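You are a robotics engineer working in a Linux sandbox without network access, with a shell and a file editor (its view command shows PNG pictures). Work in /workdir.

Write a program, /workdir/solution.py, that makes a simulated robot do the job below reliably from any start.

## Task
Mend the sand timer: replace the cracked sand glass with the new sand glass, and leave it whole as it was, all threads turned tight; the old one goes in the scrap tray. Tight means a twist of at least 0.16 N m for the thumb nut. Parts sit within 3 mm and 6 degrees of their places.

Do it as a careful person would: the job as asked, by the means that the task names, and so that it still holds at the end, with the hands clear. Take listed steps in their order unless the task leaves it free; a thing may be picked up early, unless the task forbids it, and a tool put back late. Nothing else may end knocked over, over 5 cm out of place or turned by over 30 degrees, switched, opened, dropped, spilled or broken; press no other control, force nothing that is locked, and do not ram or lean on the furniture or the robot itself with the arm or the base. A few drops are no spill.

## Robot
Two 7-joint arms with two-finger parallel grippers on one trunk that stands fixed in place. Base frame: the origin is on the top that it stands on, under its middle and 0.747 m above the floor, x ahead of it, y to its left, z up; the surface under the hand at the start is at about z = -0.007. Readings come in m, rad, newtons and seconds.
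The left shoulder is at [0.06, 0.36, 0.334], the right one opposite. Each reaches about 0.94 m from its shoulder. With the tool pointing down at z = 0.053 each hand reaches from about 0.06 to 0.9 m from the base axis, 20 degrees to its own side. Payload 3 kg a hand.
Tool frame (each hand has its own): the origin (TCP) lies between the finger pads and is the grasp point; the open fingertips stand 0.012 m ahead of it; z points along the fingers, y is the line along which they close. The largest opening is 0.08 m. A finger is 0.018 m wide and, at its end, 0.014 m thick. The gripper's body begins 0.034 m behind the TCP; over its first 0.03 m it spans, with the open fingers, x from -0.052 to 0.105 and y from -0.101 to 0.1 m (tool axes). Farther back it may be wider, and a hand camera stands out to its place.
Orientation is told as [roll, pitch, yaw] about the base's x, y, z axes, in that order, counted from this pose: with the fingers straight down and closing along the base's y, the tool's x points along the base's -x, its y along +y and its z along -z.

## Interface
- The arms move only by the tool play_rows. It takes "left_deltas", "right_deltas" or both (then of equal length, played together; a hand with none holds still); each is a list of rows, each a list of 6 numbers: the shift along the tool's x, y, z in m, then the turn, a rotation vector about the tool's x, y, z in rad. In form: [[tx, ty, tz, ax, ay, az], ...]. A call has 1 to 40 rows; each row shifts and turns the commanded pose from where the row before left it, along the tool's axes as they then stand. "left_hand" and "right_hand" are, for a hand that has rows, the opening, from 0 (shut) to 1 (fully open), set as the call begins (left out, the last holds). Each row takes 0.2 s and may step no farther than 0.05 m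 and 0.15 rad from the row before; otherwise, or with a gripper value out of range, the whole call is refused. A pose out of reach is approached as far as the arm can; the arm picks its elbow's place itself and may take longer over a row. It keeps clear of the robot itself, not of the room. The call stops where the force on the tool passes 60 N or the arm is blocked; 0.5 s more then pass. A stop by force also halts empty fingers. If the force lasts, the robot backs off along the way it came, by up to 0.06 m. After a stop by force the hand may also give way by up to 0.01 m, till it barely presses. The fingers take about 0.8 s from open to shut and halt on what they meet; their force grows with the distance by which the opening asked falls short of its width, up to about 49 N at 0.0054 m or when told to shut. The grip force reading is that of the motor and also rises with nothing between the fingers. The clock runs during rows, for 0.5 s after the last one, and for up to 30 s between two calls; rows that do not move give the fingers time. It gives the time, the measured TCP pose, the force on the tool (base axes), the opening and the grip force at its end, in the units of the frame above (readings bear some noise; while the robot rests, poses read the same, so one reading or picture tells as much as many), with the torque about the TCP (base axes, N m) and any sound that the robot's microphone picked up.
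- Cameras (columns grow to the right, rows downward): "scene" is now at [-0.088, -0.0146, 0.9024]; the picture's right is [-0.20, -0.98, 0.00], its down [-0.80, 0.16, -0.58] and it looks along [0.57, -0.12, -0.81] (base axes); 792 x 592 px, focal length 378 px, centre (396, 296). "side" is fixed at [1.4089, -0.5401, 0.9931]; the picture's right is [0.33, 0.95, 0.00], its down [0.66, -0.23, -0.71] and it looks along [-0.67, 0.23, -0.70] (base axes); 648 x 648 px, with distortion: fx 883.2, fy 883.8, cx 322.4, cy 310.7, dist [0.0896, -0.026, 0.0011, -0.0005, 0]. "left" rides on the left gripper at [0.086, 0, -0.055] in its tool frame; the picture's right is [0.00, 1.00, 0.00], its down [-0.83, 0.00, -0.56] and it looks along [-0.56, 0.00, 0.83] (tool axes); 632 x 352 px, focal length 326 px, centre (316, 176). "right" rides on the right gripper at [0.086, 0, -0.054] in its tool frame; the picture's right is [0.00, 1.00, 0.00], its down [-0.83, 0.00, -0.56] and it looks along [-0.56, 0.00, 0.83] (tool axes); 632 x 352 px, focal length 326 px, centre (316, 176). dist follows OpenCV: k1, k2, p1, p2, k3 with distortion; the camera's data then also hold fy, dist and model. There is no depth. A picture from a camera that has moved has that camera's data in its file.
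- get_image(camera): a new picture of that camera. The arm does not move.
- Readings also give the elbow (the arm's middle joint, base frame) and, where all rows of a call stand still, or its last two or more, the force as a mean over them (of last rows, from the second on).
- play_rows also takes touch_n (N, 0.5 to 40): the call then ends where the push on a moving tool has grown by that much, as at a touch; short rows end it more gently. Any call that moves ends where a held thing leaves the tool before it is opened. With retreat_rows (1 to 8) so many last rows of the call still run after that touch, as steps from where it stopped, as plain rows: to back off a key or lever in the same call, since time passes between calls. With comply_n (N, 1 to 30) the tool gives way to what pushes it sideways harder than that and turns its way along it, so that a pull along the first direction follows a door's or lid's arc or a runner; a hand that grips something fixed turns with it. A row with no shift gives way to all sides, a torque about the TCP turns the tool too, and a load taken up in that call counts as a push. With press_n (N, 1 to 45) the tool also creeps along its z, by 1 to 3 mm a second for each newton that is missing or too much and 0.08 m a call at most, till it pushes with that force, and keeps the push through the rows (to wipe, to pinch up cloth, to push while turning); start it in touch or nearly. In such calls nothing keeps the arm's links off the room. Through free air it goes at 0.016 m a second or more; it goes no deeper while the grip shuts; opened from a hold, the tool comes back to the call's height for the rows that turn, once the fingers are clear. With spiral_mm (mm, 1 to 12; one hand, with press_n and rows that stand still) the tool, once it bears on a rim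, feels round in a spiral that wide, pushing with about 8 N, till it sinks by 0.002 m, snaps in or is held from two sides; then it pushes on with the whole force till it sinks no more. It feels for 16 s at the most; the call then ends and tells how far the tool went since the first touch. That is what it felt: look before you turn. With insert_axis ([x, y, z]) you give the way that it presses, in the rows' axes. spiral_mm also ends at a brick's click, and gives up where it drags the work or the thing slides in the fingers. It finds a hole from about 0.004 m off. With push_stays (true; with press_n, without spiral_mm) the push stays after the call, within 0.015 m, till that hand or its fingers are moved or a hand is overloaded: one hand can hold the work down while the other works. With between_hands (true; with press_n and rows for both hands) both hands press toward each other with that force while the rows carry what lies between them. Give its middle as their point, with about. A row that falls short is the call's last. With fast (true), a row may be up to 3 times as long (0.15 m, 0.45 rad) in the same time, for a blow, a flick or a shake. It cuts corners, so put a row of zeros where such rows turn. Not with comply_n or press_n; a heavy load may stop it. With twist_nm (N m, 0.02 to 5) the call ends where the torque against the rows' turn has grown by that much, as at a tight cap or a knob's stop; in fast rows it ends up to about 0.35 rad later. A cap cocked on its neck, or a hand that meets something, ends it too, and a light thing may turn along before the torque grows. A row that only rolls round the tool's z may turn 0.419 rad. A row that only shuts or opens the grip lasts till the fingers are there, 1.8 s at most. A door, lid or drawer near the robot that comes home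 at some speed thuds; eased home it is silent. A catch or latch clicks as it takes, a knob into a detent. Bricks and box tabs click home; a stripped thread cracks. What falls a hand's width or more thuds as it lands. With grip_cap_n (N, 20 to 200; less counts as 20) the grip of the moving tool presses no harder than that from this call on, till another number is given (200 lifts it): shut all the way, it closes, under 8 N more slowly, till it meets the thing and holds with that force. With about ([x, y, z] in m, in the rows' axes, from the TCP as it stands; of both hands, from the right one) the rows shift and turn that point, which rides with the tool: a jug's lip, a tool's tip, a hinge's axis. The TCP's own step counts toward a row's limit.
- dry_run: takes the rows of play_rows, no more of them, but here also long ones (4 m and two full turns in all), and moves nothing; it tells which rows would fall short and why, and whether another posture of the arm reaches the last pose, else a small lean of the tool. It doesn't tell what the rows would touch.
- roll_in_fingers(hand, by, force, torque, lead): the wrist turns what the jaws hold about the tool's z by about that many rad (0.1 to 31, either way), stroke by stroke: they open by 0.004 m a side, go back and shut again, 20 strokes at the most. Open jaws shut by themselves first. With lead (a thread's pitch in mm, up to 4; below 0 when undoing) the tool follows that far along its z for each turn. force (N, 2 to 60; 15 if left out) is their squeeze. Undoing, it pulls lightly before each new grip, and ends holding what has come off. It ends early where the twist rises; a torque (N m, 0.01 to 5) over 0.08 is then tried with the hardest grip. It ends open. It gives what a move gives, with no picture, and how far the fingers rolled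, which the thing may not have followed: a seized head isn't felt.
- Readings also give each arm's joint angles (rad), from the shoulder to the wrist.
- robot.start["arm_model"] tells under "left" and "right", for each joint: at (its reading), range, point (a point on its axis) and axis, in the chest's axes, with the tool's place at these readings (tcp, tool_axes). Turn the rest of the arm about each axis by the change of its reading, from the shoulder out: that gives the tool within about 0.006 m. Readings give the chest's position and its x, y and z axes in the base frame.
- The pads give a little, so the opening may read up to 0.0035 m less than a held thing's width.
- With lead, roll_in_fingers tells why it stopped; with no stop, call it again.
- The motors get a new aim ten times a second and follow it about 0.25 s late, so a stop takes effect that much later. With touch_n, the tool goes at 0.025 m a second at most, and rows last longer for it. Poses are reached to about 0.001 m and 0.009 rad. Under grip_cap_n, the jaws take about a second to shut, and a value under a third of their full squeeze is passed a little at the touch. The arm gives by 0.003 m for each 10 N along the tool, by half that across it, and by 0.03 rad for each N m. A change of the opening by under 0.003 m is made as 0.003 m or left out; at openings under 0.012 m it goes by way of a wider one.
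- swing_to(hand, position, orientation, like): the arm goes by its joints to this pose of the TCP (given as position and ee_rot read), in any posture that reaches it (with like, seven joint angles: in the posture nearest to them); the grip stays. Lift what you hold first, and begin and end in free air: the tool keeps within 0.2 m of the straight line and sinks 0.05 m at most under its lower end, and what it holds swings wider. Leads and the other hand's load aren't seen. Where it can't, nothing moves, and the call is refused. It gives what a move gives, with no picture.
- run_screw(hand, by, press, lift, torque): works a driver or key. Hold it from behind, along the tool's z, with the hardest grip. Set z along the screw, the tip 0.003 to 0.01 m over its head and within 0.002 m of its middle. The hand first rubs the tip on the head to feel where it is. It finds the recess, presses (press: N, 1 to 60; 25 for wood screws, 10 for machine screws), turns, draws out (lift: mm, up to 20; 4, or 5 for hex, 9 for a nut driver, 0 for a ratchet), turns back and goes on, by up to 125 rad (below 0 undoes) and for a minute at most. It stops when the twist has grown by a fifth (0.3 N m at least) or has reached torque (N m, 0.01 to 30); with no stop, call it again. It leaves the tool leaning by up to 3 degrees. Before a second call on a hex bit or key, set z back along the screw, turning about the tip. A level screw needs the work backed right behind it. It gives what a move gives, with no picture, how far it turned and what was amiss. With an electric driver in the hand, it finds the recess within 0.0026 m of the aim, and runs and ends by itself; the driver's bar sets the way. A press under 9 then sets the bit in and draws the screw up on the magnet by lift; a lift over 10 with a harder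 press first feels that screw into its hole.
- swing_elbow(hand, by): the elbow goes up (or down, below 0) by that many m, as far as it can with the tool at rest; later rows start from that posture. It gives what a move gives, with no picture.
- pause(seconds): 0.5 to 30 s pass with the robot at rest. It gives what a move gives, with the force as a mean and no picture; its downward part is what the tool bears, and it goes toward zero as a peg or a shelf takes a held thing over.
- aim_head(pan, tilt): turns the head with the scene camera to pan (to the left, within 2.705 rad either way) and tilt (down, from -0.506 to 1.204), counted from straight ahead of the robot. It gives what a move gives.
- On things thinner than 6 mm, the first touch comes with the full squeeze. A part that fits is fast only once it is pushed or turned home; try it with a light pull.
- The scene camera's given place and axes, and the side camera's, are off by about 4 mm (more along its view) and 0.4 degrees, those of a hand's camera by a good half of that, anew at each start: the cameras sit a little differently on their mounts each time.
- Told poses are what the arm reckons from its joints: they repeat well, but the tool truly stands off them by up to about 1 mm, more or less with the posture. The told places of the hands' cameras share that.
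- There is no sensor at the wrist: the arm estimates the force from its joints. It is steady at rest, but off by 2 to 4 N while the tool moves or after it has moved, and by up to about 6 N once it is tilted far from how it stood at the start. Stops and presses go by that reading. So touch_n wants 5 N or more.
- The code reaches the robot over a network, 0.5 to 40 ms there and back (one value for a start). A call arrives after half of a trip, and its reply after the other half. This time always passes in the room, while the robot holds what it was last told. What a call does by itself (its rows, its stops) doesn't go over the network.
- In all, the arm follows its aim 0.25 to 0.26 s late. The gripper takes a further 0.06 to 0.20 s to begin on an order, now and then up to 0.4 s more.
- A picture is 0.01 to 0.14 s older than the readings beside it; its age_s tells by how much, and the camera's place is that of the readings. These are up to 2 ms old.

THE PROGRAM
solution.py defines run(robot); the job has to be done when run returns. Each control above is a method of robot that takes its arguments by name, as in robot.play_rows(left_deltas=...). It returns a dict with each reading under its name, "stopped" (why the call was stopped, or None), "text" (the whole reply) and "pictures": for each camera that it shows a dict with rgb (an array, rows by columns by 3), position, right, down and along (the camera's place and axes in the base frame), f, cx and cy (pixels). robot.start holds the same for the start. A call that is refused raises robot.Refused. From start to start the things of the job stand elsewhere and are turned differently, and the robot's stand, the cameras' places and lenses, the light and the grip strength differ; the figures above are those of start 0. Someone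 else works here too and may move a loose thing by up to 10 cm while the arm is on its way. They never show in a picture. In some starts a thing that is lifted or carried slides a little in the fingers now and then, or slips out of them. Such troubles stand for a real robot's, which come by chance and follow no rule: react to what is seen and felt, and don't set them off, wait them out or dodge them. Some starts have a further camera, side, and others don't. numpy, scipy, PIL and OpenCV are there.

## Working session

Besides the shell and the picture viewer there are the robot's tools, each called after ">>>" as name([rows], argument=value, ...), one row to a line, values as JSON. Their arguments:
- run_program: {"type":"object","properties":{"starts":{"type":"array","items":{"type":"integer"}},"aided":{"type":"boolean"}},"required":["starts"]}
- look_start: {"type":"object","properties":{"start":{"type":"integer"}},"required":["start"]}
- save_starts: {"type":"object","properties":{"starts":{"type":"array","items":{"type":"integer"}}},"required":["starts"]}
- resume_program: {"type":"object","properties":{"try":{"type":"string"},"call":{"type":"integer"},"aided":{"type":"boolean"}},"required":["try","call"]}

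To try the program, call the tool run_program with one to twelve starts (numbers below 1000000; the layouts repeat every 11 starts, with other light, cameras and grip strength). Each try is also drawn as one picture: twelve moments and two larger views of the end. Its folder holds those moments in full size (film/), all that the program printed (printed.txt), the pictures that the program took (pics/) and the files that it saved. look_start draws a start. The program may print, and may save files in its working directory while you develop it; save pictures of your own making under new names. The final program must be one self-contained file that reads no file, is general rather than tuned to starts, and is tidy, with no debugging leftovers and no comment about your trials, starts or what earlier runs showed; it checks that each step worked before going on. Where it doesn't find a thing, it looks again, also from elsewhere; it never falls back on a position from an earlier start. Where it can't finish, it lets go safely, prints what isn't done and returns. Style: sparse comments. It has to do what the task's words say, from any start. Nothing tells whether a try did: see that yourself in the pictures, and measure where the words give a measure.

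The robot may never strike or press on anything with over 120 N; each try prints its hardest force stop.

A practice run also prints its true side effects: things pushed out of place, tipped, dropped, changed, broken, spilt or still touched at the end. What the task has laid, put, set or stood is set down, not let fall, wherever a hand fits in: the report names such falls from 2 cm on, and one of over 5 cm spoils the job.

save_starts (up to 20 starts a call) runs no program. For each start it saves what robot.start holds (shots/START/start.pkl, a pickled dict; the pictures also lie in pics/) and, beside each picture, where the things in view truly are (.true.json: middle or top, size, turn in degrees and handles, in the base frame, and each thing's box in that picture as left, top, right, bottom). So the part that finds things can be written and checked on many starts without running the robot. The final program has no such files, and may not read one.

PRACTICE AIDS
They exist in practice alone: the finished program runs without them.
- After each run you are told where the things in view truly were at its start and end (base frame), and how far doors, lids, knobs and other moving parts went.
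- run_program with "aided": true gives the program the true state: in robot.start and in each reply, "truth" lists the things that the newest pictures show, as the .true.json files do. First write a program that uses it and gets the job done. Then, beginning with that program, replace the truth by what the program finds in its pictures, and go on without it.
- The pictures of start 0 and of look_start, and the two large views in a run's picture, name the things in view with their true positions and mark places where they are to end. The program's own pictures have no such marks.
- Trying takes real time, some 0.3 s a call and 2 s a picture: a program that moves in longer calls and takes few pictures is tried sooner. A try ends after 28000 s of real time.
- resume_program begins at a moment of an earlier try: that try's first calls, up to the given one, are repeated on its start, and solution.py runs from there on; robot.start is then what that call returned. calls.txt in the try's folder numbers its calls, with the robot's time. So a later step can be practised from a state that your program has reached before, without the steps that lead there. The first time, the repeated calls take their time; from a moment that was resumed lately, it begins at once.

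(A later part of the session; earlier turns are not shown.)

```bash
cd /workdir && cat mk.sh && wc -l src/*.py && cat src/a_head.py src/b_shapes.py src/c_view.py
```

```text
#!/bin/bash
cd /workdir; cat src/[a-z]_*.py "$@" > solution.py; python -m py_compile solution.py && wc -l solution.py
   32 src/a_head.py
  122 src/b_shapes.py
  208 src/c_view.py
   92 src/d_bench.py
  206 src/e_arm.py
  420 src/f_job.py
  274 src/g_nuts.py
   58 src/h_fallen.py
   62 src/i_main.py
 1474 total
"""Replace the cracked glass of a sand timer with the new one and screw the timer together again."""
import math
from collections import namedtuple

import cv2
import numpy as np
from scipy import ndimage
from scipy.optimize import least_squares
from scipy.spatial import cKDTree
from scipy.spatial.transform import Rotation

TURN = 2 * math.pi
UP = np.array([0.0, 0.0, 1.0])
FLAT = np.array([1.0, 1.0, 0.0])


def turn_z(angle):
    return Rotation.from_rotvec([0, 0, angle]).as_matrix()


def turn_y(angle):
    return Rotation.from_rotvec([0, angle, 0]).as_matrix()


def unit(v):
    return v / (np.linalg.norm(v, axis=-1, keepdims=True) + 1e-12)


def wrap(angle, period=TURN):
    return (angle + period / 2) % period - period / 2


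# ---------------------------------------------------------------- shapes

# A turned solid: its profile runs from the foot up as (radius, height); one point alone is a ring.
# A profile of (x, y, z) points is a wire.
Solid = namedtuple("Solid", "profile at opaque drawn")


def solid(profile_mm, at=(0, 0, 0), opaque=True):
    return Solid(np.array(profile_mm, float) / 1000, np.array(at, float), opaque, True)


def blind(solids):
    """The same solids as things that only hide others."""
    return [s._replace(drawn=False) for s in solids]


def moved(solids, by):
    return [s._replace(at=s.at + by) for s in solids]


POSTS = [0.045 * np.array([math.cos(k * TURN / 3), math.sin(k * TURN / 3), 0]) for k in range(3)]
SEAT_Z, CUP_Z, PLATE_Z, NUT_Z, STUD_Z = 0.030, 0.139, 0.151, 0.161, 0.171
NUT_H, CUP_H, PLATE_H, GLASS_H = 0.020, 0.011, 0.026, 0.116

NUT = [solid([(0, 0), (11.5, 0), (11.5, 16), (8, 20), (0, 20)])]
CUP = [solid([(0, 0), (24.2, 0), (24.2, 11), (0, 11)])]
DISC = [solid([(0, 0), (55.8, 0), (57.8, 2), (57.8, 8), (55.8, 10), (0, 10)]),
        solid([(12.9, 10), (12.9, 24.7), (11.6, 26), (0, 26)])]
HOLES = [solid([(3.6, 10)], p, False) for p in POSTS]
PLATE = DISC + HOLES
STUDS = [solid([(2.6, 151), (2.6, 171), (0, 171)], p) for p in POSTS]
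BASE = [solid([(0, 16), (58, 16), (58, 28), (56, 30), (0, 30)]),
        solid([(24, 30), (24, 37), (16.2, 37)])]
FRAME = BASE + STUDS + [solid([(6.8, 30), (6.8, 34), (5.1, 38), (5.1, 143), (6.8, 147), (6.8, 151), (0, 151)], p)
                        for p in POSTS]
BULB = [(14.8, 10), (17.5, 14), (21.6, 19), (23, 24), (23.2, 29), (22.9, 34), (20.9, 40), (16.4, 47), (7.9, 54),
        (3.3, 58)]
GLASS = [solid([(14.8, 2)] + BULB + [(r, 116 - z) for r, z in BULB[-2::-1]] + [(14.8, 114), (13, 116), (0, 116)],
               opaque=False)]
SAND = [solid([(22.3, 31)], opaque=False)] + blind([solid([(13.5, 1), (13.5, 10), (17, 15), (20.5, 21), (22, 32)])])
TRAY = [solid([(math.copysign(43, math.cos(a)) + 12 * math.cos(a), math.copysign(73, math.sin(a)) + 12 * math.sin(a), 30)
               for a in np.radians([q + d for q in range(0, 360, 90) for d in (1, 45, 89)] + [1])], opaque=False)]


def ring(radius, z=0.0, count=24):
    a = np.linspace(0, TURN, count, endpoint=False)
    return np.c_[radius * np.cos(a), radius * np.sin(a), np.full(count, z)]


def patch(xs, ys, z):
    return np.array([(x, y, z) for x in xs for y in ys])


def surface(solids, step=0.006):
    points = []
    for s in solids:
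        for start, end in zip(s.profile[:-1], s.profile[1:]):
            for x in np.linspace(start, end, 2 + int(np.linalg.norm(end - start) / step)):
                points.append(s.at + (ring(*x, 4 + int(TURN * x[0] / step)) if len(x) == 2 else x[None]))
    return np.concatenate(points)


def outline(solids, eye, step):
    """Points and tangents of the creases and silhouettes that are seen from eye."""
    points, tangents = [], []

    def add_line(start, end):
        count = max(1, int(np.linalg.norm(np.cross(end - start, unit(eye - start))) / step))
        points.append(start + np.outer((np.arange(count) + 0.5) / count, end - start))
        tangents.append(np.tile(unit(end - start), (count, 1)))

    for s in solids:
        if not s.drawn:
            continue
        if s.profile.shape[1] == 3:
            for start, end in zip(s.profile[:-1], s.profile[1:]):
                add_line(s.at + start, s.at + end)
            continue
        r, z = s.profile.T
        e = eye - s.at
        rho, phi = math.hypot(e[0], e[1]) + 1e-9, math.atan2(e[1], e[0])
        normal = unit(np.c_[np.diff(z), -np.diff(r)])
        level = normal[:, 1] * (e[2] - z[:-1]) - normal[:, 0] * r[:-1]
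        for k in np.flatnonzero(r > 0):
            a = np.linspace(-math.pi, math.pi, max(12, int(TURN * r[k] / step)), endpoint=False)
            front = [normal[j, 0] * rho * np.cos(a) + level[j] > 0 for j in (k - 1, k) if 0 <= j < len(normal)]
            if len(front) == 2 and normal[k - 1] @ normal[k] > 0.85:
                a = a[front[0] != front[1]]
            elif front and s.opaque:
                a = a[front[0] | front[-1]]
            c, n = np.cos(a + phi), np.sin(a + phi)
            points.append(s.at + np.c_[r[k] * c, r[k] * n, np.full(len(a), z[k])])
            tangents.append(np.c_[-n, c, 0 * a])
        for j in np.flatnonzero(np.abs(level) < np.abs(normal[:, 0]) * rho):
            half = math.acos(-level[j] / (normal[j, 0] * rho))
            for a in (phi - half, phi + half):
                add_line(*(s.at + np.c_[r[j:j + 2] * math.cos(a), r[j:j + 2] * math.sin(a), z[j:j + 2]]))
    points, tangents = np.concatenate(points), np.concatenate(tangents)
    seen = ~hidden(points, solids, eye)
    return points[seen], tangents[seen]


def hidden(points, solids, eye):
    """Which points lie behind the opaque solids, each taken as a stack of slightly smaller drums."""
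    ray = eye - points
    ray[np.abs(ray[:, 2]) < 1e-9, 2] = 1e-9
    flat = (ray[:, :2] ** 2).sum(1) + 1e-12
    out = np.zeros(len(points), bool)
    for s in solids:
        if not s.opaque:
            continue
        q = points - s.at
        nearest = -(q[:, :2] * ray[:, :2]).sum(1) / flat
        for (r0, z0), (r1, z1) in zip(s.profile[:-1], s.profile[1:]):
            if z1 - z0 > 0.001:
                t0, t1 = (z0 + 3e-4 - q[:, 2]) / ray[:, 2], (z1 - 3e-4 - q[:, 2]) / ray[:, 2]
                low, high = np.maximum(np.minimum(t0, t1), 0), np.minimum(np.maximum(t0, t1), 1)
                at = q[:, :2] + ray[:, :2] * np.clip(nearest, low, high)[:, None]
                out |= (low < high) & (np.hypot(*at.T) < min(r0, r1) - 3e-4)
    return out


# ---------------------------------------------------------------- seeing

class Pose(namedtuple("Pose", "p R")):
    def apply(self, points):
        return points @ self.R.T + self.p

    def local(self, points):
        return (points - self.p) @ self.R

    def __matmul__(self, other):
        return Pose(self.apply(other.p), self.R @ other.R)

    def inverse(self):
        return Pose(self.local(np.zeros(3)), self.R.T)

    def nudged(self, d):
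        """Shifted in the outer axes and turned about its own."""
        return Pose(self.p + d[:3], self.R @ Rotation.from_rotvec(d[3:]).as_matrix())

    @property
    def yaw(self):
        return math.atan2(self.R[1, 0], self.R[0, 0])

    @property
    def tilt(self):
        return math.acos(np.clip(self.R[2, 2], -1, 1))


def upright(p, yaw=0.0):
    return Pose(np.array(p, float), turn_z(yaw))


class View:
    """A picture, its camera and its edges."""
    BINS = 8

    def __init__(self, picture):
        self.rgb = picture["rgb"]
        self.f, self.centre = picture["f"], np.array([picture["cx"], picture["cy"]]) - 0.5
        if picture.get("dist") is not None:
            lens = np.array([[self.f, 0, picture["cx"]], [0, picture.get("fy", self.f), picture["cy"]], [0, 0, 1]])
            plain = lens.copy()
            plain[1, 1] = self.f
            self.rgb = cv2.undistort(self.rgb, lens, np.array(picture["dist"], float), None, plain)
        axes = Rotation.from_matrix(np.array([picture[k] for k in ("right", "down", "along")], float).T)
        self.camera = Pose(np.array(picture["position"], float), axes.as_matrix())
        self.covered = np.zeros(self.rgb.shape[:2], np.uint8)
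        self.tree = self.gaps = self.hand = None

    def project(self, points, camera=None):
        q = (camera or self.camera).local(points)
        return q[..., :2] / np.maximum(q[..., 2:], 1e-3) * self.f + self.centre

    def on_level(self, pixels, z):
        ray = np.concatenate([(pixels - self.centre) / self.f, np.ones(np.shape(pixels)[:-1] + (1,))], -1)
        ray = ray @ self.camera.R.T
        return self.camera.p + ray * (z - self.camera.p[2]) / np.minimum(ray[..., 2:], -1e-3)

    def cover(self, points):
        cv2.fillConvexPoly(self.covered, cv2.convexHull(np.int32(self.project(points).clip(-9999, 9999))), 1)

    def cells(self, pixels):
        """Rows and columns of pixels, and whether each is in open view."""
        height, width = self.covered.shape
        col, row = np.moveaxis(np.rint(pixels).astype(int), -1, 0)
        inside = (col > 1) & (col < width - 2) & (row > 1) & (row < height - 2)
        row, col = row.clip(0, height - 1), col.clip(0, width - 1)
        return row, col, inside & (self.covered[row, col] == 0)

    def find_edges(self):
        if self.tree is not None:
            return
        image = cv2.GaussianBlur(np.log(self.rgb.astype(np.float32) + 60), (0, 0), 0.9)
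        gx, gy = (cv2.Scharr(image, cv2.CV_32F, *d) / 32 for d in ((1, 0), (0, 1)))
        xx, yy, xy = ((a * b).sum(2) for a, b in ((gx, gx), (gy, gy), (gx, gy)))
        power = np.sqrt(np.hypot(xx - yy, 2 * xy))
        row, col = np.nonzero(power > max(0.012, 3 * np.median(power)))
        angle = 0.5 * np.arctan2(2 * xy[row, col], (xx - yy)[row, col])
        normal = np.c_[np.cos(angle), np.sin(angle)]
        here = power[row, col]
        fore, aft = (ndimage.map_coordinates(power, [row + k * normal[:, 1], col + k * normal[:, 0]], order=1,
                                             mode="nearest") for k in (1, -1))
        peak = (here > fore) & (here >= aft)
        shift = 0.5 * (fore - aft)[peak] / (2 * here - fore - aft)[peak]
        self.edges = np.c_[col, row][peak] + normal[peak] * shift[:, None]
        self.angles = angle[peak]
        self.tree = cKDTree(self.keys(self.edges, self.angles))

    @staticmethod
    def keys(pixels, angles):
        return np.c_[pixels, 2.5 * np.cos(2 * angles), 2.5 * np.sin(2 * angles)]

    def edge_gaps(self):
        """For each direction, the distance from every pixel to an edge that runs that way."""
        if self.gaps is None:
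            self.find_edges()
            row, col, _ = self.cells(self.edges)
            self.gaps = np.empty((self.BINS,) + self.covered.shape, np.float32)
            for k in range(self.BINS):
                alike = np.abs(wrap(self.angles - k * math.pi / self.BINS, math.pi)) < 0.85 * math.pi / self.BINS
                blank = np.ones(self.covered.shape, np.uint8)
                blank[row[alike], col[alike]] = 0
                self.gaps[k] = cv2.distanceTransform(blank, cv2.DIST_L2, 3)
        return self.gaps

    def contour(self, solids, pose, spacing=2.0, camera=None):
        """The model's outline in its own axes, with each point's pixel and edge direction."""
        camera = camera or self.camera
        eye = pose.local(camera.p)
        step = spacing * np.linalg.norm(eye - solids[0].at) / self.f
        points, tangents = outline(solids, eye, step)
        pixels = self.project(pose.apply(points), camera)
        along = self.project(pose.apply(points + 1e-4 * tangents), camera) - pixels
        return points, pixels, np.arctan2(along[:, 0], -along[:, 1])

    def match(self, solids, pose, camera=None):
        """Outline points in open view, their normals, the nearest like edges and the distances to them."""
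        self.find_edges()
        points, pixels, angles = self.contour(solids, pose, camera=camera)
        keep = self.cells(pixels)[2]
        gap, index = self.tree.query(self.keys(pixels[keep], angles[keep]))
        normals = np.c_[np.cos(angles), np.sin(angles)][keep]
        return points[keep], normals, self.edges[index.clip(0, len(self.edges) - 1)], gap

    def hits(self, solids, pose):
        return np.exp(-(self.match(solids, pose)[3] / 1.6) ** 4)

    def score(self, solids, pose):
        """The share of the outline that lies on edges; 0 if too little of it is in view."""
        hits = self.hits(solids, pose)
        return float(hits.mean()) if len(hits) >= 12 else 0.0

    def yellowness(self, points):
        row, col, _ = self.cells(self.project(points))
        return float(np.median(np.log(self.rgb[row, col] + 20.0) @ [0.3, 0.7, -1]))

    def scan(self, solids, pose, shifts, slack):
        """A quick score of the model at each of many shifts."""
        gaps = self.edge_gaps()
        points, _, angles = self.contour(solids, pose, 3.0)
        pick = np.linspace(0, len(points) - 1, min(len(points), 160)).astype(int)
        bins = np.rint(angles[pick] / math.pi * self.BINS).astype(int) % self.BINS
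        row, col, seen = self.cells(self.project(pose.apply(points[pick]) + shifts[:, None]))
        hits = np.exp(-(gaps[bins, row, col] / slack) ** 2) * seen
        return hits.sum(1) / np.maximum(seen.sum(1), 0.5 * len(pick))


def refine(views, solids, pose, spread, mount_spread=(0,) * 6):
    """Pull a pose, and optionally the camera's mount, onto the edges; spread is how far each may be off."""
    spread = np.r_[spread, mount_spread].astype(float)
    free = np.flatnonzero(spread)
    change = np.zeros(12)

    def placed(d):
        mount = upright([0, 0, 0]).nudged(d[6:])
        return pose.nudged(d[:6]), [v.camera @ mount for v in views]

    for reach in (3.0, 2.2, 1.6, 1.4):
        now, cameras = placed(change)
        pairs = []
        for view, camera in zip(views, cameras):
            points, normals, edges, gap = view.match(solids, now, camera)
            near = gap < reach + 0.5
            pairs.append((points[near], normals[near], edges[near]))

        def errors(x):
            change[free] = x * spread[free]
            now, cameras = placed(change)
            out = [((view.project(now.apply(points), camera) - edges) * normals).sum(1)
                   for view, camera, (points, normals, edges) in zip(views, cameras, pairs)]
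            out = np.concatenate(out) / (reach / 3)
            return np.r_[np.sign(out) * np.sqrt(np.log1p(out ** 2)) * 0.6, x]

        change[free] = least_squares(errors, change[free] / spread[free], diff_step=None, max_nfev=12).x * spread[free]
    return placed(change)[0], upright([0, 0, 0]).nudged(change[6:])


def sweep(views, solids, centre, radius, turns, rises, distance, tile):
    """The best shift of a model, for each of its turns, on each tile of an area; as (score, pose), best first."""
    middle_height = UP * max(s.at[2] + s.profile[:, -1].max() for s in solids) / 2
    step = min(2.5 * distance / views[0].f, max(radius / 3, 5e-4))
    across = max(1, math.ceil(2 * radius / (tile * distance)))
    half = math.ceil(radius / across / step)
    line = np.arange(-half, half + 1) * step
    grid = np.stack(np.meshgrid(line, line, rises, indexing="ij"), -1)
    shifts, corners = grid.reshape(-1, 3), grid[::half, ::half, 0].reshape(-1, 3) + middle_height
    tiles = ((np.arange(across) + 0.5) / across * 2 - 1) * radius
    found = []
    for middle in centre + patch(tiles, tiles, 0):
        seeing = [view for view in views if across == 1 or view.cells(view.project(middle + corners))[2].any()]
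        if seeing and np.linalg.norm(middle - centre) <= radius * (1 + 1 / across):
            for R in turns:
                scores = sum(view.scan(solids, Pose(middle, R), shifts, 2.5) for view in seeing)
                found.append((scores.max() - 0.5 * np.median(scores), Pose(middle + shifts[scores.argmax()], R)))
    return sorted(found, key=lambda item: -item[0]), step


def search(view, solids, centre, radius, turns=(np.eye(3),), rises=(0.0,), keep=4):
    """The likeliest upright poses of a model within radius of centre, best first, as (score, pose)."""
    top = centre + UP * max(s.at[2] + s.profile[:, -1].max() for s in solids)
    found, step = sweep([view], solids, centre, radius, turns, rises, np.linalg.norm(view.camera.p - top), 0.18)
    spread = [2 * step, 2 * step, 0.003, 0, 0, 0.15 if len(turns) > 1 else 0.03]
    poses = [refine([view], solids, pose, spread)[0] for _, pose in found[:keep]]
    return sorted(((view.score(solids, pose), pose) for pose in poses), key=lambda item: -item[0]) or [(0.0, upright(centre))]


def yaws(period, step=0.26):
    return [turn_z(a) for a in np.linspace(0, period, max(1, math.ceil(period / step)), endpoint=False)]
```

```bash
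cd /workdir && cat src/d_bench.py src/e_arm.py
```

```text
# ---------------------------------------------------------------- the bench

def disc(radius):
    return cv2.getStructuringElement(cv2.MORPH_ELLIPSE, (2 * radius + 1, 2 * radius + 1))


def apart(points, hull):
    """How far points lie outside a convex hull, seen from above."""
    sides = ring(1.0, count=32).T
    return (points @ sides - (hull @ sides).max(0)).max(-1)


class Thing:
    """Something on the bench; its pose is that of its foot. Parts have a grip height, a width and a seat."""

    def __init__(self, name, solids, radius, height, sure, period=0.0, grip=0.0, width=0.0, play=0.0):
        self.name, self.solids, self.radius, self.height = name, solids, radius, height
        self.sure, self.period, self.turns = sure, period, yaws(period)
        self.grip, self.width, self.opening = grip, width, width + 2 * play
        rim = TRAY[0].profile * FLAT if solids is TRAY else ring(radius)
        self.hull = np.r_[rim, rim + UP * height]
        self.skin = surface(solids)
        self.pose = self.seat = self.rests = self.ledges = None
        self.fallen = False

    def belongs(self, seat, rests, ledges):
        """Its place in the timer, and the tilts (degrees) and heights on the timer at which it may lie after a fall."""
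        self.seat, self.rests, self.ledges = seat, rests, ledges


class Bench:
    """Bare places and tall things on the table, from one picture of the head camera."""
    CELL, CORNER, SIZE, TALLEST = 0.01, np.array([-0.2, -1.0]), (130, 200), 0.28

    def __init__(self, view, near):
        self.view, self.z = view, near[2]
        tone = np.log(cv2.GaussianBlur(view.rgb.astype(np.float32), (0, 0), 1.0) + 15)
        row, col, _ = view.cells(view.project(near + np.concatenate([ring(r, count=60) for r in (0.09, 0.13, 0.17)])))
        unlike = np.linalg.norm(tone[row, col][:, None] - tone[row, col], axis=2)
        usual = unlike[(unlike < 0.2).sum(1).argmax()] < 0.3
        row, col = row[usual], col[usual]
        tone -= np.median(tone[row, col], axis=0)
        light = tone.mean(2)
        even = np.linalg.norm(cv2.morphologyEx(tone, cv2.MORPH_GRADIENT, disc(1)), axis=2) < 0.16
        like = even & (np.linalg.norm(tone - light[..., None], axis=2) < 0.11) & (np.abs(light) < 0.7)
        labels = ndimage.label(cv2.morphologyEx(np.uint8(like), cv2.MORPH_OPEN, disc(2)))[0]
        votes = np.bincount(labels[row, col], minlength=2)[1:]
        top = np.isin(labels, 1 + np.flatnonzero(votes >= min(5, votes.max())))
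        self.top = cv2.morphologyEx(np.uint8(top), cv2.MORPH_CLOSE, disc(3))
        self.pale = cv2.morphologyEx(np.uint8(tone.min(2) > 0.4) & ~self.top, cv2.MORPH_CLOSE, disc(4))
        self.cells = np.stack(np.meshgrid(*map(np.arange, self.SIZE), [0], indexing="ij"), -1)[:, :, 0] * self.CELL
        self.cells += np.r_[self.CORNER, self.z]
        self.room = self.heights = None

    def shows(self, mask, points):
        row, col, seen = self.view.cells(self.view.project(points))
        return (mask[row, col] > 0) & seen

    def behind(self, things):
        mask = np.zeros_like(self.top)
        for thing in things:
            cv2.fillConvexPoly(mask, cv2.convexHull(np.int32(self.view.project(thing.pose.apply(thing.hull)))), 1)
        return cv2.dilate(mask, disc(4))

    def map_out(self, on_table, others):
        """The table goes on behind what stands on it; an unknown pale thing may be as tall as its picture allows."""
        table = cv2.fillConvexPoly(np.zeros_like(self.top), cv2.convexHull(cv2.findNonZero(self.top)), 1)
        bare = cv2.morphologyEx(self.top | self.behind(on_table) & table, cv2.MORPH_CLOSE, disc(3))
        self.room = ndimage.distance_transform_edt(self.shows(bare, self.cells)) * self.CELL
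        labels = ndimage.label(cv2.morphologyEx(self.pale & ~self.behind(on_table + others), cv2.MORPH_OPEN, disc(5)))[0]
        inside = np.bincount(labels[table > 0], minlength=2)[1:]
        tall = cv2.dilate(np.uint8(np.isin(labels, 1 + np.flatnonzero(inside > 200))), disc(10)) & self.pale
        tall = cv2.morphologyEx(tall & cv2.dilate(table, disc(30)), cv2.MORPH_CLOSE, disc(7))
        footing = ndimage.binary_dilation(self.shows(tall, self.cells), disc(9))
        heights = np.zeros(self.SIZE)
        for height in np.arange(0.01, self.TALLEST + 0.001, 0.01):
            heights[footing & self.shows(tall, self.cells + UP * height)] = height
        self.heights = ndimage.maximum_filter(heights, footprint=disc(2))

    def index(self, points):
        return tuple(np.rint((points[..., :2] - self.CORNER) / self.CELL).astype(int).clip(0, np.array(self.SIZE) - 1).T)

    def clearance(self, points, hulls, pad):
        """How far the lowest of the points passes over whatever stands on the table."""
        heights = self.heights[self.index(points)]
        tops = np.where(heights > 0, heights + self.z, -1.0)
        for hull in hulls:
            near = apart(points, hull) < pad
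            tops[near] = np.maximum(tops[near], hull[:, 2].max())
        return float((points[:, 2] - tops).min())


# ---------------------------------------------------------------- moving

class Trouble(Exception):
    pass


class Dropped(Exception):
    pass


class Arm:
    """One arm. Its hand's axes are z up and x the way its camera looks; twist is the wrist's turn from mid-range."""
    FLIP = np.array([-1.0, 1.0, -1.0])
    STILL = [0.0] * 6
    TWIST, TIP, SPAN = 0.75 * math.pi, 0.012, 0.08
    PALM = np.r_[patch(np.linspace(-0.035, 0.035, 4), np.linspace(-0.102, 0.102, 11), 0.034),
                 patch([-0.035, 0.035], np.linspace(-0.102, 0.102, 7), 0.1),
                 patch(np.linspace(-0.12, 0.052, 10), [-0.025, 0, 0.025], 0.034)]
    WRIST = np.r_[ring(0.05, 0.11, 10), ring(0.055, 0.24, 10), patch([-0.065, -0.11], np.linspace(-0.1, 0.1, 7), 0.152)]
    UPPER_ARM, FOREARM = 0.327, 0.393

    def __init__(self, robot, readings, side):
        self.robot, self.readings, self.side = robot, readings, side
        self.sign = 1 if side == "left" else -1
        self.shoulder = np.array([0.06, 0.36 * self.sign])
        self.links = robot.start["arm_model"][side]
        self.chest = Pose(np.array(readings["chest position"], float), np.array(readings["chest axes"], float).T)
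        self.mount = upright([0, 0, 0])
        self.calibrated = False
        self.load = self.held = None
        self.aim = self.pose

    def read(self, name):
        return self.readings[f"{self.side}_{name}"]

    @property
    def pose(self):
        return Pose(np.array(self.read("position"), float), Rotation.from_euler("xyz", self.read("ee_rot")).as_matrix())

    def reach(self, p):
        return float(np.linalg.norm(p[:2] - self.shoulder))

    def bearing(self, p):
        return math.atan2(p[1] - self.shoulder[1], p[0] - self.shoulder[0])

    def around(self, reach, bearing, z):
        return np.r_[self.shoulder + reach * np.array([math.cos(bearing), math.sin(bearing)]), z]

    def twist(self, pose):
        return wrap(pose.yaw - self.bearing(pose.p) + self.sign * math.pi / 4)

    def twisted(self, p, twist):
        return upright(p, self.bearing(p) + twist - self.sign * math.pi / 4)

    def aside(self, pose):
        """A quarter turn of the wrist, if possible the way that draws the elbow toward the robot's middle."""
        return self.sign * math.copysign(math.pi / 2, 0.9 - self.sign * self.twist(pose))

    def body(self, pose):
        """Points on the low side of the palm, wrist and forearm."""
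        outward = turn_z(self.bearing(pose.p))
        lean = Rotation.from_rotvec(unit(np.cross(UP, pose.R[:, 2])) * pose.tilt).as_matrix()
        cuff = Pose(pose.p, lean @ outward)
        wrist, shoulder = cuff.apply(np.array([-0.088, 0, 0.207])), np.r_[self.shoulder, self.chest.p[2]]
        span = np.linalg.norm(wrist - shoulder)
        along = min((self.UPPER_ARM ** 2 - self.FOREARM ** 2 + span ** 2) / (2 * span), self.UPPER_ARM)
        line, across = (wrist - shoulder) / span, outward[:, 1]
        elbow = shoulder + along * line + math.sqrt(max(self.UPPER_ARM ** 2 - along ** 2, 0)) * unit(np.cross(line, across))
        forearm = np.linspace(wrist, elbow, 12) + 0.058 * unit(np.cross(elbow - wrist, across))
        return np.r_[pose.apply(self.PALM), cuff.apply(self.WRIST),
                     np.concatenate([forearm + y * across for y in np.linspace(-0.1, 0.1, 5)])]

    def fingertips(self, pose, opening):
        return pose.apply(patch([-0.01, 0.01], np.linspace(-1, 1, 5) * (opening / 2 + 0.014), -self.TIP))

    def underside(self, pose):
        points = [self.body(pose), self.fingertips(pose, self.read("opening"))]
        if self.load:
            points.append((pose @ self.held).apply(self.load.hull))
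        return np.concatenate(points)

    def play(self, rows, **options):
        """Play rows given in the hand's axes; returns why they stopped, if they did."""
        for first in range(0, len(rows), 40):
            part = [(np.array(row, float) * np.r_[self.FLIP, self.FLIP]).tolist() for row in rows[first:first + 40]]
            reply = self.robot.play_rows(**{f"{self.side}_deltas": part}, **options)
            self.readings.update(reply)
            for row in rows[first:first + 40]:
                self.aim = self.aim @ upright([0, 0, 0]).nudged(row)
            if reply["stopped"]:
                self.aim = self.pose
            if self.load and (self.read("opening") < self.load.width - 0.007 or "left the tool" in str(reply["stopped"])):
                raise Dropped
            if reply["stopped"]:
                return reply["stopped"]
        return None

    def hand_at(self, joints):
        pose, links = self.chest, self.links
        for point, axis, angle in zip(np.array(links["point"]), np.array(links["axis"]), joints - links["at"]):
            R = Rotation.from_rotvec(axis * angle).as_matrix()
            pose = pose @ Pose(point - R @ point, R)
        return pose @ Pose(np.array(links["tcp"]), np.array(links["tool_axes"]).T * self.FLIP)

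    def square_elbow(self):
        """The elbow wanders sideways as the wrist turns; bring it back over the shoulder, with the hand at rest."""
        def errors(joints):
            off = self.aim.inverse() @ self.hand_at(joints)
            return np.r_[5 * off.p, Rotation.from_matrix(off.R).as_rotvec(), joints[2] - now[2] + np.clip(now[2], -0.4, 0.4)]

        for _ in range(4):
            now = np.array(self.read("joint angles"), float)
            if abs(now[2]) < 0.25:
                return
            try:
                self.readings.update(self.robot.swing_to(
                    hand=self.side, position=self.aim.p.tolist(), like=least_squares(errors, now).x.tolist(),
                    orientation=Rotation.from_matrix(self.aim.R).as_euler("xyz").tolist()))
            except self.robot.Refused:
                return

    def path(self, start, goal, count, heights=None):
        """Poses along an arc round the shoulder, which keeps the elbow from swinging out behind."""
        ends = [np.r_[self.reach(pose.p), self.bearing(pose.p), pose.p[2], self.twist(pose),
                      Rotation.from_matrix(turn_z(-pose.yaw) @ pose.R).as_rotvec()] for pose in (start, goal)]
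        way = np.linspace(*ends, count + 1)
        if heights is not None:
            way[1:-1, 2] = np.interp(np.linspace(0, 1, count + 1), np.linspace(0, 1, len(heights)), heights)[1:-1]
        return [self.twisted(self.around(*x[:3]), x[3]).nudged(np.r_[0, 0, 0, x[4:]]) for x in way]

    def glide(self, goal, step, heights=None):
        count = 1
        while True:
            poses = self.path(self.aim, goal, count, heights if count > 1 else None)
            steps = [a.inverse() @ b for a, b in zip(poses, poses[1:])]
            rows = np.array([np.r_[s.p, Rotation.from_matrix(s.R).as_rotvec()] for s in steps])
            excess = max(np.linalg.norm(rows[:, :3], axis=1).max() / step, np.linalg.norm(rows[:, 3:], axis=1).max() / 0.145)
            if excess <= 1 and (heights is None or count > 3):
                break
            count = max(count + 1, math.ceil(count * excess))
        stopped = self.play(list(rows) + [self.STILL])
        if stopped:
            raise Trouble(f"the {self.side} arm was stopped: {stopped}")

    def move(self, goal, step=0.04, within=0.01):
        """Go through free air to a pose, and correct the place where that falls short."""
        self.aim = Pose(self.pose.p + np.clip(self.aim.p - self.pose.p, -5e-4, 5e-4), self.aim.R)
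        off = goal.inverse() @ self.aim
        if np.linalg.norm(off.p) > 1e-4 or Rotation.from_matrix(off.R).magnitude() > 0.001:
            self.glide(goal, step)
        for _ in range(2):
            miss = goal.p - self.pose.p
            if np.linalg.norm(miss) > 0.015:
                self.aim = self.pose
                raise Trouble(f"the {self.side} arm doesn't reach {goal.p.round(2)}")
            if np.linalg.norm(miss) > within:
                self.shift(0.7 * miss)

    def rise_to(self, z, step=0.03):
        self.move(Pose(np.r_[self.aim.p[:2], z], self.aim.R), step)

    def shift(self, by, count=1, **options):
        """A step in the base's axes from where the arm was last sent."""
        return self.play([np.r_[by @ self.aim.R / count, 0, 0, 0]] * count + [self.STILL], **options)

    def roll(self, angle, by=np.zeros(3), about=np.zeros(3), rate=0.41, **options):
        """Turn about the hand's z through the point `about` of the hand, while going `by` in the base's axes."""
        count = max(1, math.ceil(abs(angle) / rate))
        rows = [np.r_[by @ self.aim.R @ turn_z(angle * k / count) / count + about - turn_z(angle / count) @ about,
                      0, 0, angle / count] for k in range(count)]
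        return self.play(rows + [self.STILL], **options)

    def wind(self, twist, by=np.zeros(3)):
        self.roll(twist - self.twist(self.aim), by)

    def ease(self):
        """Stop pushing on whatever holds the hand."""
        self.play([np.r_[(self.pose.p - self.aim.p) @ self.aim.R, 0, 0, 0]])

    def lower(self, goal):
        """Feel straight down to a pose; returns how far short of it the hand was stopped."""
        for _ in range(5):
            before = self.pose.p[2]
            depth = before - goal.p[2]
            if depth < 0.0005 or not self.shift(-UP * depth, math.ceil(depth / 0.002), touch_n=5):
                break
            if before - self.pose.p[2] < 0.0006:
                break
        return self.pose.p[2] - goal.p[2]

    def jaws(self, opening):
        self.play([self.STILL], **{f"{self.side}_hand": float(np.clip(opening / self.SPAN, 0, 1))})
        return self.read("opening")

    def look(self):
        view = View(self.robot.get_image(camera=self.side)["pictures"][self.side])
        view.camera = view.camera @ self.mount
        view.hand, half = self.pose, self.read("opening") / 2
        finger = np.r_[patch([-0.011, 0.011], [half - 0.001, half + 0.016], -0.014),
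                       patch([-0.011, 0.011], [half - 0.001, half + 0.017], 0.002),
                       patch([-0.014, 0.014], [half + 0.002, half + 0.036], 0.034)]
        for side in (1, -1):
            view.cover(view.hand.apply(finger * [1, side, 1]))
        return view
```

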